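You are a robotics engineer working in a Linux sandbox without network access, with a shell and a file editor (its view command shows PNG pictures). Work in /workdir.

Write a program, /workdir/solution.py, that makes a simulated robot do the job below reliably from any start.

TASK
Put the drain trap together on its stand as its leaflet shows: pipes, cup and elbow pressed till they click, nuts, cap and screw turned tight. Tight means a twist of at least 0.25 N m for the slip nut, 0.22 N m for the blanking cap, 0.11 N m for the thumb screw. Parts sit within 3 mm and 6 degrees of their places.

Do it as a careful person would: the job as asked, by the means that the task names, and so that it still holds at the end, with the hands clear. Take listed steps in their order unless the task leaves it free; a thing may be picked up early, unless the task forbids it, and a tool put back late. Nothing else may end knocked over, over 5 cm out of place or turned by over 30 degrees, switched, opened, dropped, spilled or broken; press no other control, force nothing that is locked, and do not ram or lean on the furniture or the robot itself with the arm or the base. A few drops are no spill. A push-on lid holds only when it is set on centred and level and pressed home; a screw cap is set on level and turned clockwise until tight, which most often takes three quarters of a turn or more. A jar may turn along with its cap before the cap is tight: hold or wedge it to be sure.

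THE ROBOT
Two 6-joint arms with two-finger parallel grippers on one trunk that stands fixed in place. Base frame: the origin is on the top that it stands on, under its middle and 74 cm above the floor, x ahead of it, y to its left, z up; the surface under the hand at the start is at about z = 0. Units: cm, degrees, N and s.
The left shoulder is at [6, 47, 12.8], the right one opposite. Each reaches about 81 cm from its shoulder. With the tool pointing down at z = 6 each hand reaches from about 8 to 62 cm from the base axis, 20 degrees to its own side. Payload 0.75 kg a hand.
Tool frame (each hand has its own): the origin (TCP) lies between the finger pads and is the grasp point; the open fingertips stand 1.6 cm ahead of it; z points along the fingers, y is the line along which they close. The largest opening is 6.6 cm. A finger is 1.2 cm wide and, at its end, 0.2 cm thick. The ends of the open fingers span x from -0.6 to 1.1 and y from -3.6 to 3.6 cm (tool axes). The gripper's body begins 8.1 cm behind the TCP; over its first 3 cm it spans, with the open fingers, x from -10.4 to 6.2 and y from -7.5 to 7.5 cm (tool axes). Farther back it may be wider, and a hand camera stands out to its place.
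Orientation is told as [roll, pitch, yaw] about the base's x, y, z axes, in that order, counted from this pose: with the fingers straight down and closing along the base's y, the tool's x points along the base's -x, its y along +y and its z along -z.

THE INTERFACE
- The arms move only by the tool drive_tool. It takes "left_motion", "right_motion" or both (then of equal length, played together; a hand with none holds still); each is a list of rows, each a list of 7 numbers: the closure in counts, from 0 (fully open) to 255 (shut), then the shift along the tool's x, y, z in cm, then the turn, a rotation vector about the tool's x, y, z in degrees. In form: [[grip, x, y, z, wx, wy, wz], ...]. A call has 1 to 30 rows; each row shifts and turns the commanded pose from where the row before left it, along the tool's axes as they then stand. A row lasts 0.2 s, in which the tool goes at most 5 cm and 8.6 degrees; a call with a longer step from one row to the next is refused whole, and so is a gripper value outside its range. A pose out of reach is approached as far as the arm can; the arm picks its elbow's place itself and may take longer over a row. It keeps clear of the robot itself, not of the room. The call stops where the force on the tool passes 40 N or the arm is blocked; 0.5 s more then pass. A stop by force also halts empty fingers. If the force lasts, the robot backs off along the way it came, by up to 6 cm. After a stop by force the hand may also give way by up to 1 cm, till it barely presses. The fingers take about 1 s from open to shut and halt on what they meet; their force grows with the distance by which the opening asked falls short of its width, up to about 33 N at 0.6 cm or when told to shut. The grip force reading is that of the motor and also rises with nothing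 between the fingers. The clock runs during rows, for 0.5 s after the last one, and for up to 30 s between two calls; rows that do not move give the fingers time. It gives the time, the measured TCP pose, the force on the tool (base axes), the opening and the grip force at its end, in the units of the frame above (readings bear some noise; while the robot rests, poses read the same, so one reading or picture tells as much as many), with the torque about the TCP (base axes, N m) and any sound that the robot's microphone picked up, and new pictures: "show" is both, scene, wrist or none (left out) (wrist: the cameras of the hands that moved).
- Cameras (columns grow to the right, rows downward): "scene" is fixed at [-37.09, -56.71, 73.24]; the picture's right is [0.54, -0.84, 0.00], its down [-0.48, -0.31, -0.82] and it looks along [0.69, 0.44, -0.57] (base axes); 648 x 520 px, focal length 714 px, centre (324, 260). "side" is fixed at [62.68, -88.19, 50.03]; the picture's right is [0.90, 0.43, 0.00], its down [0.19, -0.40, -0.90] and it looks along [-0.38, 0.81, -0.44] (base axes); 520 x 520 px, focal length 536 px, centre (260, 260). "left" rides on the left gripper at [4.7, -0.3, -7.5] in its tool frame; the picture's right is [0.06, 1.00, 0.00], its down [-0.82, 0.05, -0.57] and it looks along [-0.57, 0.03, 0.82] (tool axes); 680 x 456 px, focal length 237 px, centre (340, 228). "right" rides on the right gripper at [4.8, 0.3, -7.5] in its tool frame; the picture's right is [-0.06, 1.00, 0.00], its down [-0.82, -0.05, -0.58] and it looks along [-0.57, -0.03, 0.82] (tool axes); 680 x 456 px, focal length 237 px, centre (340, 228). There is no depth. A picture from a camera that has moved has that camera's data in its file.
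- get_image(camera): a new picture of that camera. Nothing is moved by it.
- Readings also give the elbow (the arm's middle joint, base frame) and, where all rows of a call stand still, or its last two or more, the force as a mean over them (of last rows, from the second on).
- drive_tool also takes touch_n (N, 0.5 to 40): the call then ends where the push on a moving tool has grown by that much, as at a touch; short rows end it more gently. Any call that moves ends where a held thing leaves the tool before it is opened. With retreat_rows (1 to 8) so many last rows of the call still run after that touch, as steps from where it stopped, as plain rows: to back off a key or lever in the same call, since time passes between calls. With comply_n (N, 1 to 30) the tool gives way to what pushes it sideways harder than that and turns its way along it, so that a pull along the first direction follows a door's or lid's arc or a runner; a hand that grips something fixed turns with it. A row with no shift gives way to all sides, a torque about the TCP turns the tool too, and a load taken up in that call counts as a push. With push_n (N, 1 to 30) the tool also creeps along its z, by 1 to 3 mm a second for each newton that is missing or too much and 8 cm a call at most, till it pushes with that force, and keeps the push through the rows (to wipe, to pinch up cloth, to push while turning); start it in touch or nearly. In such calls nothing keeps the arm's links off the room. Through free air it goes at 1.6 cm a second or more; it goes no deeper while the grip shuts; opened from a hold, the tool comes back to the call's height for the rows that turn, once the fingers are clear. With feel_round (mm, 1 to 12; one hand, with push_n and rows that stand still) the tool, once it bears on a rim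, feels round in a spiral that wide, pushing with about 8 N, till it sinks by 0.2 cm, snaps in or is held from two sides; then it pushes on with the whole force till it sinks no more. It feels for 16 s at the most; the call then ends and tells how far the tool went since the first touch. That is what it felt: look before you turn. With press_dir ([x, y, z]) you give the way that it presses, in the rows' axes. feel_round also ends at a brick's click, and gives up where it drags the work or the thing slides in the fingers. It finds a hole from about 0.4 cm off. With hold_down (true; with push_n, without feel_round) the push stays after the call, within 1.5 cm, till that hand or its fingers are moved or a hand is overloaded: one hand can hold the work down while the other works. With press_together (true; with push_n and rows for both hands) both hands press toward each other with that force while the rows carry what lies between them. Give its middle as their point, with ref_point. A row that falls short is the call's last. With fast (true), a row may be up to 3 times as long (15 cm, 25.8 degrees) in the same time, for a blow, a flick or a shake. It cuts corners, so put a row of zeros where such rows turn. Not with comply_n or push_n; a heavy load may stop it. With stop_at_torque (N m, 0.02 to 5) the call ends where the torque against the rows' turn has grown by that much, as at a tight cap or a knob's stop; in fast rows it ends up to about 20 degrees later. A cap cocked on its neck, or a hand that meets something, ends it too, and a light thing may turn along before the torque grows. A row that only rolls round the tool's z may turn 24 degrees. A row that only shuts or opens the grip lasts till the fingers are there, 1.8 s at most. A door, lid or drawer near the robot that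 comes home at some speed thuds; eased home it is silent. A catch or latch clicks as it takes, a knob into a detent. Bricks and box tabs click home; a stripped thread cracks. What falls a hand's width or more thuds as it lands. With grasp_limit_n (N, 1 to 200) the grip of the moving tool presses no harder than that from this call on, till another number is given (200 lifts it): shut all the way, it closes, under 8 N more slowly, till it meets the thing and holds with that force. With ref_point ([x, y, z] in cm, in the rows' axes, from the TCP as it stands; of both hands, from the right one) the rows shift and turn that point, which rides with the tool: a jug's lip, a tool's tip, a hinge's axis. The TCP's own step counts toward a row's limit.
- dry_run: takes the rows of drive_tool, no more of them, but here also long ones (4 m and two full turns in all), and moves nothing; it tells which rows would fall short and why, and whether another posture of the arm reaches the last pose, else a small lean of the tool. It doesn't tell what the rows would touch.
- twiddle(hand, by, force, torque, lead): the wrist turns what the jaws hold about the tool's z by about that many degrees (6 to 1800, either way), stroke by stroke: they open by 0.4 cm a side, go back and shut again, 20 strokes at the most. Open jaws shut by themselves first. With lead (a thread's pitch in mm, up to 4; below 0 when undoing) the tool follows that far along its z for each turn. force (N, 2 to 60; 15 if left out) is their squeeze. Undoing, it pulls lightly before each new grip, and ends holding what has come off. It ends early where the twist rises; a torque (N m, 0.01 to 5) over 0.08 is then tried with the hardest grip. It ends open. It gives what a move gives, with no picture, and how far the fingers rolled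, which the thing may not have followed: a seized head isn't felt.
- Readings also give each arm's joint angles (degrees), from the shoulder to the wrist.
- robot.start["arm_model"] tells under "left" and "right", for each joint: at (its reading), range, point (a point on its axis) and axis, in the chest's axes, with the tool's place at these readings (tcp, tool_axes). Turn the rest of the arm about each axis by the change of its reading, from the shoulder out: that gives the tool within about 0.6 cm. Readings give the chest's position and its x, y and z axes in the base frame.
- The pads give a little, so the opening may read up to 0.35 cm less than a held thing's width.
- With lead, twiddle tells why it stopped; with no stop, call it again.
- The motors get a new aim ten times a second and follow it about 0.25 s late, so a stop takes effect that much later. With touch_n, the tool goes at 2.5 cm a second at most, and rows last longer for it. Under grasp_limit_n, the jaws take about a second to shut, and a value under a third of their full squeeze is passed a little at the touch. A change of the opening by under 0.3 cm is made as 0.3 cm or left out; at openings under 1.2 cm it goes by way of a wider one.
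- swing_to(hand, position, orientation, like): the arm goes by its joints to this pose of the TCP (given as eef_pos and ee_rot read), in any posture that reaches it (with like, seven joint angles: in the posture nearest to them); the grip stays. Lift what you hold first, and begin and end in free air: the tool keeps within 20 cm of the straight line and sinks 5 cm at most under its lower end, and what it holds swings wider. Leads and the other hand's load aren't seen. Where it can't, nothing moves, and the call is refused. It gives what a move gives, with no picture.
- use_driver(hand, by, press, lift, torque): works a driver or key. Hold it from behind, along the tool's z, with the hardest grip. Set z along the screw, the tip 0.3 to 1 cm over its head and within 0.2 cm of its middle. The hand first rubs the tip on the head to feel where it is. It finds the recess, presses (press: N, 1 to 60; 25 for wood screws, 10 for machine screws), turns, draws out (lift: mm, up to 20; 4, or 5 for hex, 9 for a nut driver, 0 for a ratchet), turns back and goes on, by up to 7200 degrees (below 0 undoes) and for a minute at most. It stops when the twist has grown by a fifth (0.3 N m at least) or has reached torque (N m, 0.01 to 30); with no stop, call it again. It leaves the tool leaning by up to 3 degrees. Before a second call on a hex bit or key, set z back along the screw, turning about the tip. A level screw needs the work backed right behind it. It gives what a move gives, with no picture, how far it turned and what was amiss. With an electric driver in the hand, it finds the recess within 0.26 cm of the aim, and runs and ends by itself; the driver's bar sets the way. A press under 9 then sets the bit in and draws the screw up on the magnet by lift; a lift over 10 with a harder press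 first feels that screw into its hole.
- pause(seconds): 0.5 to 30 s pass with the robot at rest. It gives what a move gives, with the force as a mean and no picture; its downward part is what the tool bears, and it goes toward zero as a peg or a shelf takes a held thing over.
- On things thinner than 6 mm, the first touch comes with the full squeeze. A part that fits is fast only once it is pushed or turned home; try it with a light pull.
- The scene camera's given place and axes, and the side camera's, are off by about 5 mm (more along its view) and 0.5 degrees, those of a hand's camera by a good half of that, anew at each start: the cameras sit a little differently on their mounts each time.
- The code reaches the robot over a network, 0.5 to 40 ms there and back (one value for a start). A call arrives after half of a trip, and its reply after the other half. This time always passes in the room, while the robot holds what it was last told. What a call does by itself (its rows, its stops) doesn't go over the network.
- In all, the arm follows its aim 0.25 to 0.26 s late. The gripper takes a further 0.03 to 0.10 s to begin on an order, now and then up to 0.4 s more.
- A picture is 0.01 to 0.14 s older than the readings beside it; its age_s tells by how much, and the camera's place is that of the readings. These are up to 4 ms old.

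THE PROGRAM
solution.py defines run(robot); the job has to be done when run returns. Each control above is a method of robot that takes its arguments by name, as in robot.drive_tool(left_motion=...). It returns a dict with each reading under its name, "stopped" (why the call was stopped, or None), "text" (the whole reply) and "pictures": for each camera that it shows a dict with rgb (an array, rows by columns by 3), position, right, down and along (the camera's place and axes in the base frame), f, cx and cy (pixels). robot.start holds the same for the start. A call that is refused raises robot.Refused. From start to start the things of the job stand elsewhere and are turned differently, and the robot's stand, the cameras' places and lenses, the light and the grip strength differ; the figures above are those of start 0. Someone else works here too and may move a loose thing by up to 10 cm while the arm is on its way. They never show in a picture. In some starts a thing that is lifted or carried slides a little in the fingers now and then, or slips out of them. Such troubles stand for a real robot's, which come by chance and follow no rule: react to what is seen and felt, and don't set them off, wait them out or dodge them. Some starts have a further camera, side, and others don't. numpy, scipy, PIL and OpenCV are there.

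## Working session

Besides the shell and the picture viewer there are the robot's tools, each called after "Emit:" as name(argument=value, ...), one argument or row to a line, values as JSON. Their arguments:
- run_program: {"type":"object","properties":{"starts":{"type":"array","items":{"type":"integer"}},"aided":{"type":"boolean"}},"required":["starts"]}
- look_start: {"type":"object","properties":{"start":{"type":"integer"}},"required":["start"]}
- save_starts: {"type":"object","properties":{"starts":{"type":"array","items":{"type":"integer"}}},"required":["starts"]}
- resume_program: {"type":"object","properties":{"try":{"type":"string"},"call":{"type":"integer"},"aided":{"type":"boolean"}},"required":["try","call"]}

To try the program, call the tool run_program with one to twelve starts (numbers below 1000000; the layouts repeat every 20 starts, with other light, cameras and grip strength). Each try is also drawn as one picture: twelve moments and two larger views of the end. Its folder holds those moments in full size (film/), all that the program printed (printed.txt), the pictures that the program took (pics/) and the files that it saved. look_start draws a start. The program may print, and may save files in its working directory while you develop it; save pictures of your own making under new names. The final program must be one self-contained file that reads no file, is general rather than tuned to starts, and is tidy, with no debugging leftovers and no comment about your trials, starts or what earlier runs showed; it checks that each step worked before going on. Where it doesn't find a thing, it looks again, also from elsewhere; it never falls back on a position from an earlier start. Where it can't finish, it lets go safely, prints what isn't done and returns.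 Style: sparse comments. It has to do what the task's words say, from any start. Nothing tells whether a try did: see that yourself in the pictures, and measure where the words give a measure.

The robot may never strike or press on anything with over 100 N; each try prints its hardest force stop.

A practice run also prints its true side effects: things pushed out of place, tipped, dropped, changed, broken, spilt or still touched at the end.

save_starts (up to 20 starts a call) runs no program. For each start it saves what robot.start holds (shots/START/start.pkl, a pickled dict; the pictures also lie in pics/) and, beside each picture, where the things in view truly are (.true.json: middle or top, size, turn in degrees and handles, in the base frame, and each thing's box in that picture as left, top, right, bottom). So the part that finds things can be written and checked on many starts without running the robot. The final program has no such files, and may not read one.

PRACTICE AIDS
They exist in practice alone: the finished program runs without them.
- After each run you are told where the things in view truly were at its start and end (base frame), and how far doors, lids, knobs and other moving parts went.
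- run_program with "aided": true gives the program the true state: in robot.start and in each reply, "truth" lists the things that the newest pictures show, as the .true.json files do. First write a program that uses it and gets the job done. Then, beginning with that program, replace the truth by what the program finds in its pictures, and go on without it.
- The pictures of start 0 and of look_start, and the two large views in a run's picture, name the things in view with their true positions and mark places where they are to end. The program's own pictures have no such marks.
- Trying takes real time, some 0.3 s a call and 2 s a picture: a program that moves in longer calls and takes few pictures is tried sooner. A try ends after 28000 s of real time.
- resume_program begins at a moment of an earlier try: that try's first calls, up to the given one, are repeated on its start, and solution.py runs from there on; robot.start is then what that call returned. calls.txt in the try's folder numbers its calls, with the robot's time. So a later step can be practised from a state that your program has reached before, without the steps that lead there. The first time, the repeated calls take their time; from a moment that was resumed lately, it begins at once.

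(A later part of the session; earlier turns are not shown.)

Emit:
run_program(
  starts=[65,40,43,47,53,54,55,56,57,85,50,45],
  aided=true,
)

```text
start 65: the program ran to its end; ended at 2022 s after 1265 calls; force stops 1, the hardest at 40 N; side effects: none; picture: runs/043_start65/film.png
truly, at the start (base frame, cm): pipe seal middle [28.8, 27.5, 2.1], turned -90.0 degrees; pipe seal middle [28.8, -28.5, 2.1], turned -90.0 degrees; branch washer middle [28.8, -20.5, 2.0], turned -90.0 degrees; waste gasket middle [28.8, 19.5, 2.0], turned -90.0 degrees; waste flange middle [51.1, -4.9, 1.4], turned 178.0 degrees; strainer dome middle [53.8, -17.0, 1.9], turned 14.0 degrees; long pipe middle [35.4, 18.8, 2.4], turned 165.0 degrees; short pipe middle [44.6, -14.3, 2.4], turned -101.0 degrees; slip nut middle [42.7, 29.9, 1.9], turned 100.0 degrees; slip nut middle [37.3, -28.5, 1.9], turned -90.0 degrees; outlet elbow middle [48.9, -34.4, 2.5], turned -114.0 degrees; blanking cap middle [47.8, -20.7, 1.9], turned 140.0 degrees; waste cup middle [53.5, 31.8, 2.3], turned -179.0 degrees; thumb screw middle [53.9, 3.4, 0.9], turned 166.0 degrees; trap stand middle [32.3, -0.5, 5.9], turned -90.0 degrees; trap parts board middle [37.3, -0.5, 1.1], turned -90.0 degrees
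truly, at the end (base frame, cm): pipe seal middle [32.0, 0.8, 11.2], turned 103.0 degrees; pipe seal middle [32.1, -7.6, 11.2], turned 161.0 degrees; branch washer middle [31.8, 8.2, 9.6], turned 29.0 degrees; waste gasket middle [31.9, 0.7, 20.1], turned -14.0 degrees; waste flange middle [31.9, 0.7, 19.8], turned -57.0 degrees; strainer dome middle [31.9, 0.7, 21.2], turned 39.0 degrees; long pipe middle [31.9, 0.8, 13.0], turned -163.0 degrees; short pipe middle [32.1, -7.7, 12.0], turned 136.0 degrees; slip nut middle [31.9, 0.8, 10.9], turned -96.0 degrees; slip nut middle [32.0, -7.7, 10.9], turned 114.0 degrees; outlet elbow middle [32.1, -8.4, 16.2], turned -89.0 degrees; blanking cap middle [31.8, 8.3, 9.4], turned 131.0 degrees; waste cup middle [31.9, 0.8, 18.0], turned 149.0 degrees; thumb screw middle [31.9, 0.8, 20.3], turned -140.0 degrees; yellow t-shirt middle [36.9, -55.7, 3.7], its own corners (two of the hem, then the upper outer ends) [[37.3, -63.6, 0.6], [36.5, -56.4, 0.6], [46.7, -50.8, 0.6], [29.2, -61.2, 0.6]], the middle of its top edge [39.2, -47.3, 1.0], 21% lying open; washing basket middle [37.8, -56.0, 4.0], turned 0.0 degrees
Trouble: the long pipe does not lie as it did.

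start 40: the program ran to its end; ended at 1806 s after 1227 calls; force stops 0; side effects: none; picture: runs/043_start40/film.png
truly, at the start (base frame, cm): pipe seal middle [23.8, 22.5, 2.1], turned -90.0 degrees; pipe seal middle [23.8, -33.5, 2.1], turned -90.0 degrees; branch washer middle [23.8, -25.5, 2.0], turned -90.0 degrees; waste gasket middle [23.8, 14.5, 2.0], turned -90.0 degrees; waste flange middle [32.3, 14.5, 1.7], turned -90.0 degrees; strainer dome middle [48.9, -24.4, 1.4], turned -94.0 degrees; long pipe middle [35.7, -2.6, 2.5], turned -34.0 degrees; short pipe middle [41.0, -20.2, 2.4], turned 111.0 degrees; slip nut middle [26.9, 29.7, 1.6], turned -83.0 degrees; slip nut middle [37.6, -43.5, 1.0], turned 170.0 degrees; outlet elbow middle [36.3, -31.3, 2.6], turned 111.0 degrees; blanking cap middle [47.3, 0.3, 1.0], turned 134.0 degrees; waste cup middle [51.1, 24.2, 3.2], turned -47.0 degrees; thumb screw middle [41.5, 5.9, 1.8], turned 85.0 degrees; trap stand middle [27.3, -5.5, 5.9], turned -90.0 degrees; trap parts board middle [32.3, -5.5, 1.1], turned -90.0 degrees
truly, at the end (base frame, cm): pipe seal middle [27.0, -4.7, 11.2], turned -17.0 degrees; branch washer middle [27.1, 2.7, 9.6], turned -91.0 degrees; waste gasket middle [27.1, -4.7, 20.1], turned 0.0 degrees; waste flange middle [27.0, -4.7, 19.8], turned -76.0 degrees; strainer dome middle [27.1, -4.7, 21.2], turned -15.0 degrees; long pipe middle [27.1, -4.7, 13.0], turned 135.0 degrees; short pipe middle [27.1, -13.2, 12.0], turned -60.0 degrees; slip nut middle [27.1, -4.7, 10.9], turned 88.0 degrees; slip nut middle [27.1, -13.2, 10.9], turned -16.0 degrees; outlet elbow middle [27.1, -13.9, 16.2], turned -90.0 degrees; blanking cap middle [27.1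, 2.8, 9.4], turned 4.0 degrees; waste cup middle [27.1, -4.7, 18.0], turned 75.0 degrees; thumb screw middle [27.1, -4.7, 20.2], turned -115.0 degrees; yellow t-shirt middle [31.9, -60.7, 3.7], its own corners (two of the hem, then the upper outer ends) [[32.3, -68.6, 0.6], [31.5, -61.4, 0.6], [41.7, -55.8, 0.6], [24.2, -66.2, 0.6]], the middle of its top edge [34.2, -52.3, 1.0], 21% lying open; washing basket middle [32.8, -61.0, 4.0], turned 0.0 degrees; trap leaflet middle [62.4, 37.0, 13.3], turned -90.0 degrees
Trouble: the blanking cap does not lie as it did.

start 43: the program ran to its end; ended at 1916 s after 1319 calls; force stops 0; side effects: none; picture: runs/043_start43/film.png
truly, at the start (base frame, cm): pipe seal middle [28.8, 22.5, 2.1], turned -90.0 degrees; pipe seal middle [28.8, -33.5, 2.1], turned -90.0 degrees; branch washer middle [28.8, -25.5, 2.0], turned -90.0 degrees; waste gasket middle [28.8, 14.5, 2.0], turned -90.0 degrees; waste flange middle [52.2, -1.9, 1.2], turned 18.0 degrees; strainer dome middle [49.1, 5.2, 2.8], turned -95.0 degrees; long pipe middle [53.6, 11.3, 1.6], turned 16.0 degrees; short pipe middle [43.6, -9.3, 2.4], turned 176.0 degrees; slip nut middle [51.1, 23.1, 1.7], turned 142.0 degrees; slip nut middle [35.7, -35.3, 1.9], turned -51.0 degrees; outlet elbow middle [46.3, -37.4, 2.6], turned 86.0 degrees; blanking cap middle [34.7, -26.2, 1.9], turned 29.0 degrees; waste cup middle [35.1, 34.8, 2.1], turned 153.0 degrees; thumb screw middle [54.0, -13.0, 0.9], turned 103.0 degrees; trap stand middle [32.3, -5.5, 5.9], turned -90.0 degrees; trap parts board middle [37.3, -5.5, 1.1], turned -90.0 degrees
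truly, at the end (base frame, cm): pipe seal middle [32.1, -4.5, 11.2], turned -8.0 degrees; pipe seal middle [32.1, -13.0, 11.2], turned 76.0 degrees; waste gasket middle [32.0, -4.6, 20.1], turned -94.0 degrees; waste flange middle [32.0, -4.5, 19.8], turned 110.0 degrees; strainer dome middle [32.0, -4.6, 21.2], turned 74.0 degrees; long pipe middle [32.1, -4.5, 13.0], turned -68.0 degrees; short pipe middle [32.1, -13.0, 12.0], turned 16.0 degrees; slip nut middle [32.1, -4.5, 10.9], turned 106.0 degrees; slip nut middle [32.1, -13.0, 10.9], turned 152.0 degrees; outlet elbow middle [32.1, -13.8, 16.2], turned -89.0 degrees; blanking cap middle [32.1, 3.0, 9.4], turned -145.0 degrees; waste cup middle [32.1, -4.5, 18.0], turned 90.0 degrees; thumb screw middle [32.1, -4.5, 20.3], turned -79.0 degrees; yellow t-shirt middle [36.9, -60.7, 3.7], its own corners (two of the hem, then the upper outer ends) [[37.3, -68.6, 0.6], [36.5, -61.4, 0.6], [46.7, -55.8, 0.6], [29.2, -66.2, 0.6]], the middle of its top edge [39.2, -52.3, 1.0], 21% lying open; washing basket middle [37.8, -61.0, 4.0], turned 0.0 degrees; trap stand middle [32.1, -5.5, 5.9], turned -90.0 degrees
Trouble: the long pipe has slid in the fingers.
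Trouble: out of reach.
Trouble: the trap is in the way to the waste flange.
Trouble: the thumb screw does not come down tight.

start 47: the program ran to its end; ended at 1919 s after 1317 calls; force stops 0; side effects: none; picture: runs/043_start47/film.png
truly, at the start (base frame, cm): pipe seal middle [28.8, 22.5, 2.1], turned -90.0 degrees; pipe seal middle [28.8, -33.5, 2.1], turned -90.0 degrees; branch washer middle [28.8, -25.5, 2.0], turned -90.0 degrees; waste gasket middle [28.8, 14.5, 2.0], turned -90.0 degrees; waste flange middle [43.3, -4.4, 1.7], turned -171.0 degrees; strainer dome middle [44.8, -18.3, 2.8], turned 19.0 degrees; long pipe middle [53.3, 6.4, 2.4], turned -180.0 degrees; short pipe middle [43.8, 4.1, 2.4], turned 128.0 degrees; slip nut middle [33.2, 31.7, 1.0], turned -68.0 degrees; slip nut middle [42.3, -34.3, 1.9], turned 93.0 degrees; outlet elbow middle [53.8, -34.3, 1.7], turned -81.0 degrees; blanking cap middle [53.2, -25.6, 1.0], turned -178.0 degrees; waste cup middle [48.1, 19.3, 3.0], turned -54.0 degrees; thumb screw middle [53.0, -10.6, 0.9], turned 35.0 degrees; trap stand middle [32.3, -5.5, 5.9], turned -90.0 degrees; trap parts board middle [37.3, -5.5, 1.1], turned -90.0 degrees
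truly, at the end (base frame, cm): pipe seal middle [32.1, -4.5, 11.2], turned -13.0 degrees; pipe seal middle [32.2, -12.9, 11.2], turned 131.0 degrees; branch washer middle [32.1, 3.1, 9.6], turned 70.0 degrees; waste gasket middle [32.2, -4.4, 20.1], turned -146.0 degrees; waste flange middle [32.1, -4.5, 19.8], turned -123.0 degrees; strainer dome middle [32.1, -4.5, 21.2], turned -26.0 degrees; long pipe middle [32.1, -4.5, 13.0], turned -40.0 degrees; short pipe middle [32.1, -13.0, 12.0], turned -165.0 degrees; slip nut middle [32.1, -4.5, 10.9], turned 53.0 degrees; slip nut middle [32.1, -13.0, 10.9], turned 163.0 degrees; outlet elbow middle [32.1, -13.7, 16.2], turned -90.0 degrees; blanking cap middle [32.1, 3.0, 9.4], turned -169.0 degrees; waste cup middle [32.1, -4.5, 18.0], turned -96.0 degrees; yellow t-shirt middle [36.9, -60.7, 3.7], its own corners (two of the hem, then the upper outer ends) [[37.3, -68.6, 0.6], [36.5, -61.4, 0.6], [46.7, -55.8, 0.6], [29.2, -66.2, 0.6]], the middle of its top edge [39.2, -52.3, 1.0], 21% lying open; washing basket middle [37.8, -61.0, 4.0], turned 0.0 degrees; trap leaflet middle [66.0, 36.5, 13.3], turned -90.0 degrees
Trouble: the outlet elbow does not lie as it did.
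Trouble: the fingers missed the waste gasket.
Trouble: the thumb screw has slipped out of the fingers.
Trouble: the thumb screw has slipped out of the fingers.

start 53: the program ran to its end; ended at 1876 s after 1233 calls; force stops 0; side effects: none; picture: runs/043_start53/film.png
truly, at the start (base frame, cm): pipe seal middle [28.8, 22.5, 2.1], turned -90.0 degrees; pipe seal middle [28.8, -33.5, 2.1], turned -90.0 degrees; branch washer middle [28.8, -25.5, 2.0], turned -90.0 degrees; waste gasket middle [28.8, 14.5, 2.0], turned -90.0 degrees; waste flange middle [50.9, 2.2, 1.4], turned 166.0 degrees; strainer dome middle [44.3, -3.2, 2.8], turned -92.0 degrees; long pipe middle [41.3, 3.1, 2.4], turned 152.0 degrees; short pipe middle [42.5, -9.4, 2.4], turned 139.0 degrees; slip nut middle [48.8, 17.4, 1.9], turned -2.0 degrees; slip nut middle [33.5, -41.1, 1.6], turned -30.0 degrees; outlet elbow middle [47.1, -36.2, 2.6], turned 8.0 degrees; blanking cap middle [51.4, -18.5, 1.5], turned 98.0 degrees; waste cup middle [36.8, 34.4, 2.1], turned 139.0 degrees; thumb screw middle [36.5, -24.2, 1.8], turned -171.0 degrees; trap stand middle [32.3, -5.5, 5.9], turned -90.0 degrees; trap parts board middle [37.3, -5.5, 1.1], turned -90.0 degrees
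truly, at the end (base frame, cm): pipe seal middle [31.9, -4.7, 11.2], turned -9.0 degrees; pipe seal middle [32.0, -13.1, 11.2], turned 147.0 degrees; waste gasket middle [31.9, -4.6, 20.1], turned -151.0 degrees; waste flange middle [31.9, -4.6, 19.8], turned 49.0 degrees; strainer dome middle [31.9, -4.6, 21.2], turned -77.0 degrees; long pipe middle [31.9, -4.7, 13.0], turned 22.0 degrees; short pipe middle [32.0, -13.1, 12.0], turned 89.0 degrees; slip nut middle [31.9, -4.7, 10.9], turned 83.0 degrees; slip nut middle [32.0, -13.2, 10.9], turned 127.0 degrees; outlet elbow middle [32.0, -13.9, 16.2], turned -89.0 degrees; blanking cap middle [31.9, 2.8, 9.4], turned 119.0 degrees; waste cup middle [31.9, -4.7, 18.0], turned 169.0 degrees; thumb screw middle [31.9, -4.7, 20.3], turned -174.0 degrees; yellow t-shirt middle [36.9, -60.7, 3.7], its own corners (two of the hem, then the upper outer ends) [[37.3, -68.6, 0.6], [36.5, -61.4, 0.6], [46.7, -55.8, 0.6], [29.2, -66.2, 0.6]], the middle of its top edge [39.2, -52.3, 1.0], 21% lying open; washing basket middle [37.8, -61.0, 4.0], turned 0.0 degrees; trap leaflet middle [67.1, 36.9, 13.3], turned -89.0 degrees
Trouble: the slip nut does not sit in its place.

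start 54: the program ran to its end; ended at 2108 s after 1453 calls; force stops 0; side effects: none; picture: runs/043_start54/film.png
truly, at the start (base frame, cm): pipe seal middle [28.8, 22.5, 2.1], turned -90.0 degrees; pipe seal middle [28.8, -33.5, 2.1], turned -90.0 degrees; branch washer middle [28.8, -25.5, 2.0], turned -90.0 degrees; waste gasket middle [28.8, 14.5, 2.0], turned -90.0 degrees; waste flange middle [44.5, 5.2, 1.7], turned 6.0 degrees; strainer dome middle [52.7, -4.4, 1.9], turned -175.0 degrees; long pipe middle [53.1, 6.8, 2.1], turned 0.0 degrees; short pipe middle [43.7, -27.3, 2.4], turned 90.0 degrees; slip nut middle [35.1, 29.3, 1.7], turned 168.0 degrees; slip nut middle [39.8, -43.9, 1.0], turned 78.0 degrees; outlet elbow middle [51.1, -35.5, 2.3], turned 128.0 degrees; blanking cap middle [41.2, -8.9, 1.9], turned 30.0 degrees; waste cup middle [38.4, 37.8, 2.1], turned 75.0 degrees; thumb screw middle [50.3, -14.3, 1.8], turned 111.0 degrees; trap stand middle [32.3, -5.5, 5.9], turned -90.0 degrees; trap parts board middle [37.3, -5.5, 1.1], turned -90.0 degrees
truly, at the end (base frame, cm): pipe seal middle [32.4, -4.4, 11.2], turned -9.0 degrees; pipe seal middle [32.3, -12.9, 11.2], turned 174.0 degrees; branch washer middle [32.4, 3.1, 9.6], turned 58.0 degrees; waste gasket middle [32.4, -4.4, 20.1], turned -78.0 degrees; waste flange middle [32.4, -4.3, 19.8], turned 141.0 degrees; strainer dome middle [32.3, -4.3, 21.2], turned -160.0 degrees; long pipe middle [32.4, -4.4, 13.0], turned 6.0 degrees; short pipe middle [32.4, -12.9, 12.0], turned -15.0 degrees; slip nut middle [32.4, -4.4, 10.9], turned -35.0 degrees; slip nut middle [32.4, -12.9, 10.9], turned -93.0 degrees; outlet elbow middle [32.4, -13.6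, 16.2], turned -90.0 degrees; blanking cap middle [32.4, 3.1, 9.4], turned -23.0 degrees; waste cup middle [32.4, -4.4, 18.0], turned 171.0 degrees; thumb screw middle [32.4, -4.4, 20.3], turned 10.0 degrees; yellow t-shirt middle [36.9, -60.7, 3.7], its own corners (two of the hem, then the upper outer ends) [[37.3, -68.6, 0.6], [36.5, -61.4, 0.6], [46.7, -55.8, 0.6], [29.2, -66.2, 0.6]], the middle of its top edge [39.2, -52.3, 1.0], 21% lying open; washing basket middle [37.8, -61.0, 4.0], turned 0.0 degrees
Trouble: the slip nut does not come down tight.
Trouble: the thumb screw does not come down tight.

start 55: the program ran to its end; ended at 1962 s after 1296 calls; force stops 0; side effects: none; picture: runs/043_start55/film.png
truly, at the start (base frame, cm): pipe seal middle [28.8, 22.5, 2.1], turned -90.0 degrees; pipe seal middle [28.8, -33.5, 2.1], turned -90.0 degrees; branch washer middle [28.8, -25.5, 2.0], turned -90.0 degrees; waste gasket middle [28.8, 14.5, 2.0], turned -90.0 degrees; waste flange middle [45.8, 3.6, 1.7], turned 67.0 degrees; strainer dome middle [53.5, 11.1, 1.5], turned 93.0 degrees; long pipe middle [46.0, -13.3, 2.4], turned 154.0 degrees; short pipe middle [52.8, -18.8, 1.6], turned -11.0 degrees; slip nut middle [32.8, 35.0, 1.0], turned -80.0 degrees; slip nut middle [46.1, -30.6, 1.9], turned 77.0 degrees; outlet elbow middle [42.3, -40.5, 2.3], turned -82.0 degrees; blanking cap middle [49.0, -5.5, 1.9], turned -81.0 degrees; waste cup middle [40.8, 16.9, 3.0], turned 162.0 degrees; thumb screw middle [50.3, -25.2, 1.8], turned 14.0 degrees; trap stand middle [32.3, -5.5, 5.9], turned -90.0 degrees; trap parts board middle [37.3, -5.5, 1.1], turned -90.0 degrees
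truly, at the end (base frame, cm): pipe seal middle [32.3, -4.3, 11.2], turned -23.0 degrees; pipe seal middle [32.2, -12.8, 11.2], turned 133.0 degrees; waste gasket middle [32.3, -4.4, 20.1], turned 162.0 degrees; waste flange middle [32.3, -4.4, 19.8], turned 103.0 degrees; strainer dome middle [32.2, -4.4, 21.2], turned -51.0 degrees; long pipe middle [32.3, -4.3, 13.0], turned -100.0 degrees; short pipe middle [32.3, -12.8, 12.0], turned 41.0 degrees; slip nut middle [32.3, -4.3, 10.9], turned 23.0 degrees; slip nut middle [32.3, -12.8, 10.9], turned -112.0 degrees; outlet elbow middle [32.3, -13.5, 16.2], turned -90.0 degrees; blanking cap middle [32.3, 3.2, 9.4], turned -15.0 degrees; waste cup middle [32.3, -4.3, 18.0], turned -136.0 degrees; thumb screw middle [32.3, -4.3, 20.3], turned 136.0 degrees; yellow t-shirt middle [36.9, -60.7, 3.7], its own corners (two of the hem, then the upper outer ends) [[37.3, -68.6, 0.6], [36.5, -61.4, 0.6], [46.7, -55.8, 0.6], [29.2, -66.2, 0.6]], the middle of its top edge [39.2, -52.3, 1.0], 21% lying open; washing basket middle [37.8, -61.0, 4.0], turned 0.0 degrees; trap stand middle [32.3, -5.3, 5.9], turned -90.0 degrees
Trouble: the fingers missed the thumb screw.
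Trouble: the hand is held off the thumb screw.

start 56: the program ran to its end; ended at 1859 s after 1271 calls; force stops 0; side effects: none; picture: runs/043_start56/film.png
truly, at the start (base frame, cm): pipe seal middle [28.8, 22.5, 2.1], turned -90.0 degrees; pipe seal middle [28.8, -33.5, 2.1], turned -90.0 degrees; branch washer middle [28.8, -25.5, 2.0], turned -90.0 degrees; waste gasket middle [28.8, 14.5, 2.0], turned -90.0 degrees; waste flange middle [52.0, 2.4, 1.2], turned -24.0 degrees; strainer dome middle [52.2, -8.7, 1.9], turned -15.0 degrees; long pipe middle [39.2, 12.8, 2.4], turned 178.0 degrees; short pipe middle [44.8, 3.4, 2.4], turned -157.0 degrees; slip nut middle [42.1, 30.3, 1.5], turned 93.0 degrees; slip nut middle [33.7, -40.2, 1.7], turned 1.0 degrees; outlet elbow middle [45.2, -35.2, 2.6], turned 85.0 degrees; blanking cap middle [48.0, -22.8, 1.9], turned -105.0 degrees; waste cup middle [32.2, 36.0, 2.1], turned -12.0 degrees; thumb screw middle [42.2, -16.3, 1.8], turned -169.0 degrees; trap stand middle [32.3, -5.5, 5.9], turned -90.0 degrees; trap parts board middle [37.3, -5.5, 1.1], turned -90.0 degrees
truly, at the end (base frame, cm): pipe seal middle [32.0, -4.4, 11.2], turned 17.0 degrees; branch washer middle [32.0, 3.1, 9.6], turned 74.0 degrees; waste gasket middle [32.0, -4.4, 20.1], turned -93.0 degrees; waste flange middle [32.0, -4.4, 19.8], turned -166.0 degrees; strainer dome middle [32.0, -4.4, 21.2], turned 3.0 degrees; long pipe middle [32.0, -4.4, 13.0], turned 0.0 degrees; short pipe middle [32.1, -12.9, 12.0], turned 45.0 degrees; slip nut middle [32.0, -4.4, 10.9], turned -53.0 degrees; slip nut middle [32.1, -12.9, 10.9], turned 97.0 degrees; outlet elbow middle [32.1, -13.6, 16.2],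 turned -89.0 degrees; blanking cap middle [32.0, 3.1, 9.4], turned -159.0 degrees; waste cup middle [32.0, -4.4, 18.0], turned -44.0 degrees; yellow t-shirt middle [36.9, -60.7, 3.7], its own corners (two of the hem, then the upper outer ends) [[37.3, -68.6, 0.6], [36.5, -61.4, 0.6], [46.7, -55.8, 0.6], [29.2, -66.2, 0.6]], the middle of its top edge [39.2, -52.3, 1.0], 21% lying open; washing basket middle [37.8, -61.0, 4.0], turned 0.0 degrees; trap stand middle [32.0, -5.4, 5.9], turned -90.0 degrees; trap leaflet middle [67.1, 36.8, 13.3], turned -92.0 degrees
Trouble: the strainer dome does not lie as it did.

start 57: the program ran to its end; ended at 2396 s after 1724 calls; force stops 2, the hardest at 40 N; side effects: none; picture: runs/043_start57/film.png
truly, at the start (base frame, cm): pipe seal middle [28.8, 22.5, 2.1], turned -90.0 degrees; pipe seal middle [28.8, -33.5, 2.1], turned -90.0 degrees; branch washer middle [28.8, -25.5, 2.0], turned -90.0 degrees; waste gasket middle [28.8, 14.5, 2.0], turned -90.0 degrees; waste flange middle [46.7, 10.5, 1.7], turned 112.0 degrees; strainer dome middle [47.8, -7.2, 2.8], turned -112.0 degrees; long pipe middle [53.3, -8.4, 2.2], turned 17.0 degrees; short pipe middle [42.6, 0.1, 2.4], turned 177.0 degrees; slip nut middle [32.7, 29.8, 1.6], turned -64.0 degrees; slip nut middle [37.3, -33.5, 1.9], turned -90.0 degrees; outlet elbow middle [40.7, -42.1, 1.7], turned 158.0 degrees; blanking cap middle [43.5, -26.3, 1.9], turned -14.0 degrees; waste cup middle [42.1, 22.2, 3.0], turned -113.0 degrees; thumb screw middle [55.6, -32.2, 0.9], turned 137.0 degrees; trap stand middle [32.3, -5.5, 5.9], turned -90.0 degrees; trap parts board middle [37.3, -5.5, 1.1], turned -90.0 degrees
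truly, at the end (base frame, cm): pipe seal middle [31.9, -4.7, 11.2], turned 0.0 degrees; pipe seal middle [31.9, -13.2, 11.2], turned 135.0 degrees; waste gasket middle [32.0, -4.7, 20.1], turned -144.0 degrees; waste flange middle [32.0, -4.7, 19.8], turned -98.0 degrees; strainer dome middle [32.0, -4.6, 21.2], turned -97.0 degrees; long pipe middle [31.9, -4.7, 13.0], turned 144.0 degrees; short pipe middle [32.0, -13.2, 12.0], turned -146.0 degrees; slip nut middle [31.9, -4.7, 10.9], turned 158.0 degrees; slip nut middle [32.0, -13.2, 10.9], turned -170.0 degrees; outlet elbow middle [32.0, -13.9, 16.2], turned -90.0 degrees; blanking cap middle [31.9, 2.8, 9.4], turned 36.0 degrees; waste cup middle [31.9, -4.7, 18.0], turned 41.0 degrees; thumb screw middle [31.9, -4.7, 20.3], turned -34.0 degrees; yellow t-shirt middle [36.9, -60.7, 3.7], its own corners (two of the hem, then the upper outer ends) [[37.3, -68.6, 0.6], [36.5, -61.4, 0.6], [46.7, -55.8, 0.6], [29.2, -66.2, 0.6]], the middle of its top edge [39.2, -52.3, 1.0], 21% lying open; washing basket middle [37.8, -61.0, 4.0], turned 0.0 degrees; trap stand middle [31.9, -5.7, 5.9], turned -90.0 degrees
Trouble: the blanking cap does not lie as it did.
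Trouble: the thumb screw does not come down tight.
Trouble: a push fit is not clicked home.
Trouble: a push fit is not clicked home.

start 85: the program ran to its end; ended at 1764 s after 1187 calls; force stops 0; side effects: none; picture: runs/043_start85/film.png
truly, at the start (base frame, cm): pipe seal middle [28.8, 27.5, 2.1], turned -90.0 degrees; pipe seal middle [28.8, -28.5, 2.1], turned -90.0 degrees; branch washer middle [28.8, -20.5, 2.0], turned -90.0 degrees; waste gasket middle [28.8, 19.5, 2.0], turned -90.0 degrees; waste flange middle [51.1, -4.9, 1.4], turned 178.0 degrees; strainer dome middle [53.8, -17.0, 1.9], turned 14.0 degrees; long pipe middle [35.4, 18.8, 2.4], turned 165.0 degrees; short pipe middle [44.6, -14.3, 2.4], turned -101.0 degrees; slip nut middle [42.7, 29.9, 1.9], turned 100.0 degrees; slip nut middle [37.3, -28.5, 1.9], turned -90.0 degrees; outlet elbow middle [49.0, -34.4, 2.5], turned -114.0 degrees; blanking cap middle [47.8, -20.7, 1.9], turned 140.0 degrees; waste cup middle [53.5, 31.8, 2.3], turned -179.0 degrees; thumb screw middle [53.9, 3.4, 0.9], turned 166.0 degrees; trap stand middle [32.3, -0.5, 5.9], turned -90.0 degrees; trap parts board middle [37.3, -0.5, 1.1], turned -90.0 degrees
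truly, at the end (base frame, cm): pipe seal middle [32.1, 0.5, 11.2], turned 92.0 degrees; branch washer middle [32.0, 7.9, 9.6], turned 56.0 degrees; waste gasket middle [32.1, 0.5, 20.1], turned -31.0 degrees; waste flange middle [32.0, 0.6, 19.8], turned 48.0 degrees; strainer dome middle [32.1, 0.6, 21.2], turned 44.0 degrees; long pipe middle [32.1, 0.4, 13.0], turned -62.0 degrees; short pipe middle [32.1, -8.0, 12.0], turned 164.0 degrees; slip nut middle [32.1, 0.4, 10.9], turned 113.0 degrees; slip nut middle [32.1, -8.1, 10.9], turned -127.0 degrees; outlet elbow middle [32.1, -8.8, 16.2], turned -90.0 degrees; blanking cap middle [32.1, 7.9, 9.4], turned 127.0 degrees; waste cup middle [32.0, 0.5, 18.1], turned 148.0 degrees; thumb screw middle [32.0, 0.5, 20.3], turned -107.0 degrees; yellow t-shirt middle [36.9, -55.7, 3.7], its own corners (two of the hem, then the upper outer ends) [[37.3, -63.6, 0.6], [36.5, -56.4, 0.6], [46.7, -50.8, 0.6], [29.2, -61.2, 0.6]], the middle of its top edge [39.2, -47.3, 1.0], 21% lying open; washing basket middle [37.8, -56.0, 4.0], turned 0.0 degrees; trap leaflet middle [66.7, 41.2, 13.3], turned -90.0 degrees

start 50: the program ran to its end; ended at 1922 s after 1268 calls; force stops 0; side effects: none; picture: runs/043_start50/film.png
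truly, at the start (base frame, cm): pipe seal middle [28.8, 32.5, 2.1], turned -90.0 degrees; pipe seal middle [28.8, -23.5, 2.1], turned -90.0 degrees; branch washer middle [28.8, -15.5, 2.0], turned -90.0 degrees; waste gasket middle [28.8, 24.5, 2.0], turned -90.0 degrees; waste flange middle [37.3, 24.5, 1.7], turned -90.0 degrees; strainer dome middle [52.2, 9.2, 1.9], turned 101.0 degrees; long pipe middle [40.9, 8.8, 2.4], turned 153.0 degrees; short pipe middle [49.0, -9.5, 2.4], turned 56.0 degrees; slip nut middle [30.4, 45.3, 1.0], turned 117.0 degrees; slip nut middle [40.0, -33.6, 1.0], turned -137.0 degrees; outlet elbow middle [50.6, -32.3, 1.7], turned -46.0 degrees; blanking cap middle [51.0, -16.0, 1.6], turned -4.0 degrees; waste cup middle [45.7, 41.0, 2.3], turned -175.0 degrees; thumb screw middle [52.7, 24.7, 0.9], turned -109.0 degrees; yellow t-shirt middle [36.9, -50.7, 3.7], its own corners (two of the hem, then the upper outer ends) [[37.3, -58.6, 0.6], [36.5, -51.4, 0.6], [46.7, -45.8, 0.6], [29.2, -56.2, 0.6]], the middle of its top edge [39.2, -42.3, 1.0], 21% lying open; washing basket middle [37.8, -51.0, 4.0], turned 0.0 degrees
truly, at the end (base frame, cm): pipe seal middle [32.2, 5.8, 11.2], turned 28.0 degrees; branch washer middle [32.1, 13.3, 9.6], turned 0.0 degrees; waste gasket middle [32.3, 5.7, 20.1], turned -15.0 degrees; waste flange middle [32.2, 5.8, 19.8], turned 44.0 degrees; strainer dome middle [32.2, 5.8, 21.2], turned 87.0 degrees; long pipe middle [32.2, 5.7, 13.0], turned -107.0 degrees; short pipe middle [32.3, -2.7, 12.0], turned -59.0 degrees; slip nut middle [32.2, 5.7, 10.9], turned 129.0 degrees; slip nut middle [32.3, -2.8, 10.9], turned 68.0 degrees; outlet elbow middle [32.3, -3.5, 16.2], turned -90.0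 degrees; blanking cap middle [32.2, 13.2, 9.4], turned -18.0 degrees; waste cup middle [32.2, 5.7, 18.0], turned 134.0 degrees; thumb screw middle [32.2, 5.7, 20.3], turned -61.0 degrees; yellow t-shirt middle [36.9, -50.7, 3.7], its own corners (two of the hem, then the upper outer ends) [[37.3, -58.6, 0.6], [36.5, -51.4, 0.6], [46.7, -45.8, 0.6], [29.2, -56.2, 0.6]], the middle of its top edge [39.2, -42.3, 1.0], 21% lying open; washing basket middle [37.8, -51.0, 4.0], turned 0.0 degrees; tap leaflet middle [66.7, -40.2, 13.3], turned -90.0 degrees

start 45: the program ran to its end; ended at 1824 s after 1225 calls; force stops 0; side effects: none; picture: runs/043_start45/film.png
truly, at the start (base frame, cm): pipe seal middle [28.8, 27.5, 2.1], turned -90.0 degrees; pipe seal middle [28.8, -28.5, 2.1], turned -90.0 degrees; branch washer middle [28.8, -20.5, 2.0], turned -90.0 degrees; waste gasket middle [28.8, 19.5, 2.0], turned -90.0 degrees; waste flange middle [51.1, -4.9, 1.4], turned 178.0 degrees; strainer dome middle [53.8, -17.0, 1.9], turned 14.0 degrees; long pipe middle [35.4, 18.8, 2.4], turned 165.0 degrees; short pipe middle [44.6, -14.3, 2.4], turned -101.0 degrees; slip nut middle [42.7, 29.9, 1.9], turned 100.0 degrees; slip nut middle [37.3, -28.5, 1.9], turned -90.0 degrees; outlet elbow middle [48.9, -34.4, 2.5], turned -114.0 degrees; blanking cap middle [47.8, -20.7, 1.9], turned 140.0 degrees; waste cup middle [53.5, 31.8, 2.3], turned -179.0 degrees; thumb screw middle [53.9, 3.4, 0.9], turned 166.0 degrees; trap stand middle [32.3, -0.5, 5.9], turned -90.0 degrees; trap parts board middle [37.3, -0.5, 1.1], turned -90.0 degrees
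truly, at the end (base frame, cm): pipe seal middle [32.2, -8.0, 11.2], turned 133.0 degrees; branch washer middle [32.0, 7.9, 9.6], turned 60.0 degrees; waste gasket middle [32.0, 0.4, 20.1], turned -21.0 degrees; waste flange middle [32.0, 0.5, 19.8], turned -39.0 degrees; strainer dome middle [32.1, 0.5, 21.2], turned -180.0 degrees; long pipe middle [32.0, 0.4, 13.0], turned -113.0 degrees; short pipe middle [32.1, -8.1, 12.0], turned -15.0 degrees; slip nut middle [32.0, 0.4, 10.9], turned 150.0 degrees; slip nut middle [32.1, -8.1, 10.9], turned -142.0 degrees; outlet elbow middle [32.1, -8.8, 16.2], turned -90.0 degrees; blanking cap middle [32.0, 7.9, 9.4], turned 147.0 degrees; waste cup middle [32.0, 0.4, 18.0], turned -52.0 degrees; thumb screw middle [32.0, 0.4, 20.3], turned 66.0 degrees; yellow t-shirt middle [36.9, -55.7, 3.7], its own corners (two of the hem, then the upper outer ends) [[37.3, -63.6, 0.6], [36.5, -56.4, 0.6], [46.7, -50.8, 0.6], [29.2, -61.2, 0.6]], the middle of its top edge [39.2, -47.3, 1.0], 21% lying open; washing basket middle [37.8, -56.0, 4.0], turned 0.0 degrees; trap leaflet middle [66.7, 41.2, 13.3], turned -90.0 degrees
Trouble: the hand is held off the thumb screw.
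Trouble: the fingers missed the thumb screw.
```

```bash
cd /workdir; python3 dev/tl.py 043_start85 | tail -9 | cut -c1-700; echo; python3 dev/tl.py 043_start57 | tail -9 | cut -c1-1800; echo; for s in 65 40 43 47 53 54 55 56 57 85 50 45; do echo "$s $(grep -o 'heard:.*' runs/043_start$s/log.txt | grep -o 'snap\|pop\|thud\|crack' | sort | uniq -c | tr -s ' \n' ' ') | $(grep snug runs/043_start$s/log.txt | awk '{print $(NF-1),$NF}' | tr -d ']' | tr '\n' ';')"; done
```

```text
[slip nut] 
[slip nut] 
[slip nut] 788<r POP> 791<r SNAP, SNAP> 794<r POP> 795C:18.4/150/t1 795L:13.4/-60/t1 799C:18.2/150/t0 799L:13.1/-60/t0 809<l SNAP> 813C:18.0/150/t0 813L:13.0/-60/t0 
[waste cup] 855E:17.9/-90/t1 858E:17.9/-90/t0 884<r SNAP> 888E:16.2/-90/t1 889<r POP> 890<r SNAP> 892E:16.2/-90/t0 
[outlet elbow] 
[waste gasket] 
[waste flange] 1009<r POP> 1010C:18.1/150/t1 1014<r SNAP> 1017C:18.1/150/t0 1035<l POP> 1038C:18.1/151/t1 1038L:13.0/-59/t1 1042C:18.2/151/t1 1042L:13.2/-60/t1 1050C:18.2/151/t3 1050L:13.1/-59/t2 1054C:18.2/151/t2 1054L:13.2/-60/t2 1060C:18.2/151/t3 1060L:13.2/-59/t3 1064C:18.2/151/t2 1064L:13.2/-59/t2 1072C:18.2/151/t3 1072L:13.2/-59/t3 1076C:18.2/151/t2 1076L:13.2/-59/t2 1082C:18.2/151/t3 1082L:13.2/-59/t3 1095C:18.2/149/t0 1095L:13.1/-61/t0 
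[thumb screw] 1115<l SNAP> 1116<l POP> 1117C:18.1/148/t0 1117L:13.0/-62/t0 1118<l SNAP> 1124<l POP> 1130L:13.0/-62/t1 1131<l SNAP> 1135<l POP> 1137<l SNAP> 1141L:13.0/-62/t0 
[strainer dome]

[slip nut] 676<r SNAP> 682S:12.0/-146/t0 
[slip nut] 
[slip nut] 932<r POP> 933<r SNAP> 939<r POP> 940C:18.3/46/t3 940L:13.2/148/t1 944C:18.3/44/t0 944L:13.1/147/t0 959<r SNAP> 960<r SNAP> 964C:18.0/43/t0 964L:13.0/146/t0 
[waste cup] 1012E:18.3/-90/t0 1014E:17.8/-89/t0 1023<r SNAP> 1027E:16.2/-90/t1 1031E:16.2/-90/t0 
[outlet elbow] 
[waste gasket] 1136<r POP> 
[waste flange] 1156<r SNAP> 1157<r POP> 1158C:18.0/43/t1 1158L:13.0/146/t1 1165<r SNAP> 1166<r POP> 1167C:18.0/43/t0 1167L:13.0/146/t0 1178<r POP> 1179<r SNAP> 1187<r SNAP> 1188<r POP> 1195<r SNAP> 1196<r POP> 1270C:18.2/43/t1 1270L:13.1/146/t1 1275C:18.2/43/t0 1275L:13.1/146/t0 1301C:18.2/43/t1 1301L:13.1/146/t1 1305L:13.2/146/t1 1313L:13.1/146/t1 1317L:13.2/146/t1 1324L:13.1/146/t1 1328L:13.2/146/t1 1336L:13.1/146/t1 1340C:18.3/43/t1 1340L:13.3/146/t1 1348C:18.2/43/t1 1348L:13.2/146/t1 1366C:18.2/43/t0 1366L:13.2/146/t0 1374C:18.2/42/t1 1374L:13.1/145/t1 1392L:13.2/145/t1 1400L:13.1/145/t1 1412C:18.2/41/t0 1412L:13.1/144/t0 
[thumb screw] 1472<r SNAP> 1473<r POP> 1474C:18.0/41/t0 1474L:13.0/144/t0 1478<r SNAP> 1480<r POP> 1481<r SNAP> 1482<r POP> 1487<r POP> 1489<r SNAP> 1491<r POP> 1493C:18.0/41/t1 1493L:13.0/144/t1 1494<r SNAP> 1502<r POP> 1503C:18.0/41/t0 1503L:13.0/144/t0 1505<r SNAP> 1508<r POP> 1512<r SNAP> 
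[strainer dome] 1565<r POP> 1568<r SNAP> 1625<r POP> 1629<r SNAP> 1681<r POP> 1682<r SNAP> 1683<r POP> 1684<r SNAP>

65  6 pop 10 snap  | 0.36 0.36;0.35 0.39;0.34 0.41;0.19 0.21;
40  4 pop 8 snap  | 0.31 0.37;0.39 0.42;0.35 0.39;0.23 0.25;
43  5 pop 9 snap  | 0.28 0.27;0.29 0.39;0.05 0.04;0.35 0.45;0.41 0.52;0.11 0.16;0.18 0.24;0.25 0.21;
47  7 pop 11 snap  | 0.33 0.35;0.4 ;0.38 0.38;0.17 0.11;0.21 0.21;
53  10 pop 14 snap  | 0.34 0.36;0.37 0.42;0.41 0.49;0.2 0.19;
54  7 pop 11 snap  | 0.4 ;0.16 0.14;0.36 0.41;0.4 ;0.4 0.43;0.09 0.15;0.2 0.23;0.2 ;
55  4 pop 8 snap  | 0.32 0.35;0.34 0.41;0.43 0.51;0.05 0.01;0.2 ;
56  3 pop 7 snap  | 0.21 0.28;0.4 ;0.39 0.39;0.38 0.39;0.2 ;
57  20 pop 23 snap  | 0.31 0.34;0.35 0.38;0.4 0.36;0.17 0.13;0.02 0.11;0.21 0.21;0.14 0.18;
85  8 pop 12 snap  | 0.33 0.33;0.39 0.35;0.39 0.36;0.21 0.22;
50  6 pop 10 snap  | 0.34 0.35;0.32 0.41;0.34 0.39;0.13 0.17;0.21 0.21;
45  6 pop 10 snap  | 0.31 0.34;0.31 0.47;0.3 0.48;0.13 0.15;0.21 0.21;
```

```bash
cd /workdir; awk '/^ *#14[6-9][0-9] |^ *#15[01][0-9] /' runs/043_start57/log.txt | grep -v "spy\|watch" | sed 's/drive_tool : //' | cut -c1-140 | head -70
```

```text
#1471 pressed 15 [-0.16 -0.02 -0.01] [-0.1  0.3  0.1] [-2.7 -5.   6.6] 1
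   #1472 t2098 heard: snap
#1472 pressed 19 [-0.14 -0.06 -0.12] [-0.3  0.3  0.1] [ 5.8  9.8 23.9] 0
   #1473 t2099 heard: pop
   #1478 t2104 heard: snap
   #1480 t2106 heard: pop
#1480 pressed 15 [-0.03  0.02 -0.11] [-0.1  0.2  0.1] [ 3.4  6.7 15.3] 1
   #1481 t2107 heard: snap
#1481 pressed 19 [-0.04  0.02 -0.11] [-0.   0.1  0.1] [ 5.9 11.  23.1] 0
   #1482 t2107 heard: pop
   #1487 t2113 heard: pop
#1487 pressed 15 [-0.03 -0.02 -0.01] [-0.3  0.2  0.1] [-5.4 -9.   2. ] 2
#1488 pressed 19 [-0.01  0.02 -0.03] [-0.2  0.1  0.1] [ 7.4 11.3 22.7] 2
   #1489 t2114 heard: snap
#1489 pressed 23 [-0.02  0.01 -0.01] [-0.2  0.1  0.1] [ 1.4 -0.3 17.5] 1
#1490 pressed 27 [-0.03  0.   -0.02] [-0.3  0.1  0.1] [ 7.3 11.1 28.4] 1
   #1491 t2116 heard: pop
#1491 pressed 31 [-0.05 -0.01 -0.02] [-0.2  0.1  0.1] [ 2.2  5.5 28.1] 2
   #1494 t2118 heard: snap
#1497 pressed 15 [-0.1  -0.09 -0.12] [-0.3  0.2  0.3] [ -7.  -10.2   1.2] 1
#1498 pressed 19 [-0.11 -0.09 -0.12] [-0.4  0.2  0.3] [ 0.9  0.4 14.8] 1
#1499 pressed 23 [-0.12 -0.09 -0.13] [-0.3  0.2  0.3] [-0.6 -1.9 17.4] 1
#1500 pressed 27 [-0.14 -0.11 -0.12] [-0.4  0.3  0.3] [-0.8 -1.7 19.6] 1
#1501 pressed 31 [-0.14 -0.11 -0.13] [-0.4  0.3  0.3] [-1.1 -1.9 24.1] 1
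   #1502 t2126 heard: pop
   #1505 t2129 heard: snap
#1507 pressed 15 [-0.05 -0.04 -0.04] [-0.  -0.1  0. ] [ 6.   9.6 18.9] 1
   #1508 t2132 heard: pop
#1508 pressed 19 [-0.05 -0.05 -0.06] [-0.  -0.1  0. ] [ 5.9 11.2 23.6] 2
#1509 pressed 23 [-0.07 -0.09 -0.07] [-0.1 -0.2  0.1] [-0.3  0.9 19.5] 2
#1510 pressed 27 [-0.08 -0.09 -0.07] [-0.   0.1  0.1] [ 4.   5.4 27.5] 2
#1511 pressed 31 [-0.06 -0.05 -0.07] [0.1 0.  0.1] [-0.2  1.6 26.3] 2
   #1512 t2135 heard: snap
#1517 TRUE !home thumb screw [-0.3  0.8 20.3] tilt 0 yaw -34.00 believed [ 0.03  1.03 20.35] tilt 0
```

```bash
cd /workdir/runs; for s in 43 54 57; do echo == $s; grep -B7 "TROUBLE.*come down" 043_start$s/log.txt | grep -v "drive_tool\|^--" | cut -c1-165; done
```

```text
== 43
#1160 TRUE turning thumb screw [-0.3  1.  20.4] tilt 0 yaw -76.00 believed [ 0.12  1.08 20.44] tilt 0
#1167 piece 5.54 0.12 [ -6.6 -12.1  -3.6] -0.15 1
#1168 TRUE !stroke thumb screw [-0.4  0.9 20.4] tilt 1 yaw -76.00 believed [-0.03  0.93 20.47] tilt 0
#1176 snug [0.14 0.14 0.14 0.16 0.16 0.2  0.18 0.24]
#1183 spy right thumb screw sure 0.57 score 0.56 n63 4.38 [ 0.21 -0.02  0.75] 1.70
#1183 TRUE tight thumb screw [-0.2  0.9 20.4] tilt 0 yaw -79.00 believed [ 0.21  1.05 21.1 ] tilt 2
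#1183 TRUE TROUBLE the thumb screw does not come down tight thumb screw [-0.2  0.9 20.4] tilt 0 yaw -79.00 believed [ 0.21  1.05 21.1 ] tilt 2
== 54
#637 TRUE turning slip nut [ 0.1  1.3 11. ] tilt 0 yaw 44.00 believed [ 0.03  1.02 11.43] tilt 0
#644 piece 80.00 0.53 [2.8 6.1 5.4] -0.19 0
#645 TRUE !stroke slip nut [ 0.1  1.3 10.9] tilt 0 yaw -32.00 believed [-0.12  1.05 11.37] tilt 0
#652 snug [0.08 0.27 0.3  0.32 0.33 0.36 0.41]
#657 spy right slip nut sure 0.55 score 0.54 n80 4.62 [-0.01  0.02  0.48] 3.55
#657 TRUE tight slip nut [ 0.1  1.2 10.9] tilt 0 yaw -35.00 believed [-0.01  1.09 11.31] tilt 4
#657 TRUE TROUBLE the slip nut does not come down tight slip nut [ 0.1  1.2 10.9] tilt 0 yaw -35.00 believed [-0.01  1.09 11.31] tilt 4
#1291 TRUE turning thumb screw [ 0.1  1.  20.4] tilt 1 yaw 12.00 believed [ 0.05  0.97 20.39] tilt 0
#1298 piece 5.60 0.00 [4.9 6.9 6.9] -0.13 1
#1299 TRUE !stroke thumb screw [ 0.   1.  20.4] tilt 1 yaw 11.00 believed [ 0.05  0.98 20.35] tilt 0
#1306 snug [0.05 0.16 0.15 0.17 0.21 0.2  0.23]
#1313 spy right thumb screw sure 0.54 score 0.45 n61 2.82 [ 0.16 -0.07  0.7 ] 1.74
#1313 TRUE tight thumb screw [ 0.1  1.1 20.4] tilt 0 yaw 9.00 believed [ 0.16  1.   21.05] tilt 2
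#1313 TRUE TROUBLE the thumb screw does not come down tight thumb screw [ 0.1  1.1 20.4] tilt 0 yaw 9.00 believed [ 0.16  1.   21.05] tilt 2
== 57
#1392 TRUE turning thumb screw [-0.5  0.9 20.4] tilt 1 yaw -30.00 believed [-0.08  1.09 20.49] tilt 0
#1399 piece 5.89 -0.01 [0.5 0.8 1.5] -0.11 1
#1400 TRUE !stroke thumb screw [-0.4  1.  20.4] tilt 1 yaw -30.00 believed [-0.13  1.05 20.34] tilt 0
#1405 snug [0.13 0.23 0.12 0.21 0.21]
#1412 spy right thumb screw sure 0.56 score 0.45 n66 3.95 [ 0.11 -0.05  0.71] 0.96
#1412 TRUE tight thumb screw [-0.3  0.9 20.4] tilt 0 yaw -32.00 believed [ 0.11  1.02 21.06] tilt 1
#1412 TRUE TROUBLE the thumb screw does not come down tight thumb screw [-0.3  0.9 20.4] tilt 0 yaw -32.00 believed [ 0.11  1.02 21.06] tilt 1
```

```bash
cd /workdir/runs; for s in 47 55 45; do echo == $s; grep -B6 "TROUBLE.*thumb screw" 043_start$s/log.txt | grep -v "^--" | sed 's/drive_tool : //' | cut -c1-150; done
```

```text
== 47
#1133 TRUE turning thumb screw [-0.2  1.  20.4] tilt 0 yaw 168.00 believed [ 0.11  1.03 20.36] tilt 0
#1139 piece 254.71 -0.07 [-0.32 -0.37  3.44] 0.03 1
#1140 TRUE !stroke thumb screw [-0.2  1.  20.3] tilt 0 yaw -86.00 believed [ 0.    0.98 20.28] tilt 0
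#1144 watch right thumb screw sure 0.63 score 0.32 n84 [ 0.14  0.   -0.1 ] [-0.2  0.2  0. ]
#1144 TRUE turning thumb screw [-0.2  1.  20.3] tilt 0 yaw -86.00 believed [ 0.14  1.07 20.35] tilt 0
   #1150 t1692 stopped in row 9 (right hand): the held thing left the tool
#1150 TRUE TROUBLE the thumb screw has slipped out of the fingers thumb screw [ 0.1  1.5 20.4] tilt 3 yaw -153.00 believed [ 0.14  1.07 20.35] tilt 0
#1179 piece 3.21 -0.12 [ -7.5 -10.9  -3.2] -0.16 1
#1180 TRUE !stroke thumb screw [ 0.   1.  20.4] tilt 1 yaw -162.00 believed [ 0.21  1.01 20.23] tilt 0
#1194 snug [0.11 0.14 0.17 0.18 0.17 0.14 0.12 0.14 0.17 0.14 0.09 0.12 0.17 0.11]
#1198 watch right thumb screw sure 0.61 score 0.38 n83 [ 0.14 -0.03 -0.08] [0.3 0.2 0. ]
#1198 TRUE turning thumb screw [-0.1  1.  20.4] tilt 1 yaw -167.00 believed [ 0.14  1.04 20.37] tilt 0
   #1205 t1764 stopped in row 3 (right hand): the torque grew by the amount asked
#1205 TRUE TROUBLE the thumb screw has slipped out of the fingers thumb screw [-0.6  0.7 20.4] tilt 3 yaw -168.00 believed [ 0.14  1.04 20.37] tilt 0
== 55
   #1105 t1677 stopped in row 3 (right hand): the torque grew by the amount asked
#1105 piece 27.75 -0.07 [5.4 8.4 7.3] -0.18 1
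#1106 TRUE !stroke thumb screw [ 0.   1.2 20.4] tilt 0 yaw 149.00 believed [ 0.18  1.16 20.28] tilt 0
#1120 snug [0.08 0.14 0.13 0.16 0.14 0.16 0.05 0.07 0.05 0.04 0.03 0.07 0.05 0.01]
#1124 watch right thumb screw sure 0.57 score 0.37 n62 [ 0.09  0.11 -0.07] [-0.   0.2 -0. ]
#1124 TRUE turning thumb screw [ 0.   1.2 20.4] tilt 0 yaw 143.00 believed [ 0.09  1.18 20.38] tilt 0
#1129 TRUE TROUBLE the fingers missed the thumb screw thumb screw [ 0.   1.2 20.4] tilt 0 yaw 143.00 believed [ 0.09  1.18 20.38] tilt 0
#1140 watch left waste cup sure 0.47 score 0.34 n90 [0.05 0.12 0.05] [-0.8  0.3  0. ]
#1142 watch left waste cup sure 0.47 score 0.48 n96 [0.02 0.01 0.03] [-1.1 -0.1 -0. ]
#1146 grab 0.07 5.32 5.34 F 12.0 0.1
#1147 TRUE !steady waste cup [ 0.   1.2 18.2] tilt 0 yaw -136.00 believed [ 0.07  1.19 18.16] tilt 0
#1150 watch right thumb screw sure 0.59 score 0.40 n50 [ 0.03  0.06 -0.04] [-0.1 -0.1 -0. ]
#1153 watch right thumb screw sure 0.58 score 0.41 n63 [ 0.01 -0.03  0.03] [0.2 0.1 0. ]
#1157 TRUE TROUBLE the hand is held off the thumb screw thumb screw [ 0.   1.2 20.4] tilt 0 yaw 143.00 believed [ 0.11  1.17 20.37] tilt 0
== 45
#967 watch right waste cup sure 0.54 score 0.38 n70 [ 0.01 -0.04  0.09] [-0.2 -0.3 -0. ]
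   #971 t1452 heard: pop
#971 grab 0.09 5.24 5.34 F 0.2 12.7
#972 TRUE !steady waste cup [-0.4  1.  18.1] tilt 1 yaw -44.00 believed [-0.09  0.99 18.26] tilt 0
#974 watch left thumb screw sure 0.53 score 0.81 n52 [-0.13 -0.02 -0.05] [ 0.  -0.4 -0. ]
#976 watch left thumb screw sure 0.57 score 0.46 n71 [-0.08 -0.02 -0.01] [ 0.2 -0.6 -0. ]
#980 TRUE TROUBLE the hand is held off the thumb screw thumb screw [-0.4  1.  20.6] tilt 1 yaw 91.00 believed [-0.21  1.08 20.43] tilt 0
   #996 t1488 heard: pop
#996 grab 0.08 5.24 5.34 F 0.1 14.1
#997 TRUE !steady waste cup [-0.2  1.  18. ] tilt 0 yaw -44.00 believed [ 0.04  0.99 18.22] tilt 0
#1001 watch left thumb screw sure 0.51 score 0.73 n52 [0.07 0.05 0.01] [0.1 0.2 0. ]
#1005 watch left thumb screw sure 0.56 score 0.45 n68 [-0.08 -0.04 -0.  ] [-0.  -0.2 -0. ]
#1011 grab 0.49 0.00 1.74 F 23.9 13.7
#1011 TRUE TROUBLE the fingers missed the thumb screw thumb screw [-0.3  1.  20.6] tilt 0 yaw 91.00 believed [-0.08  1.08 20.44] tilt 0
```

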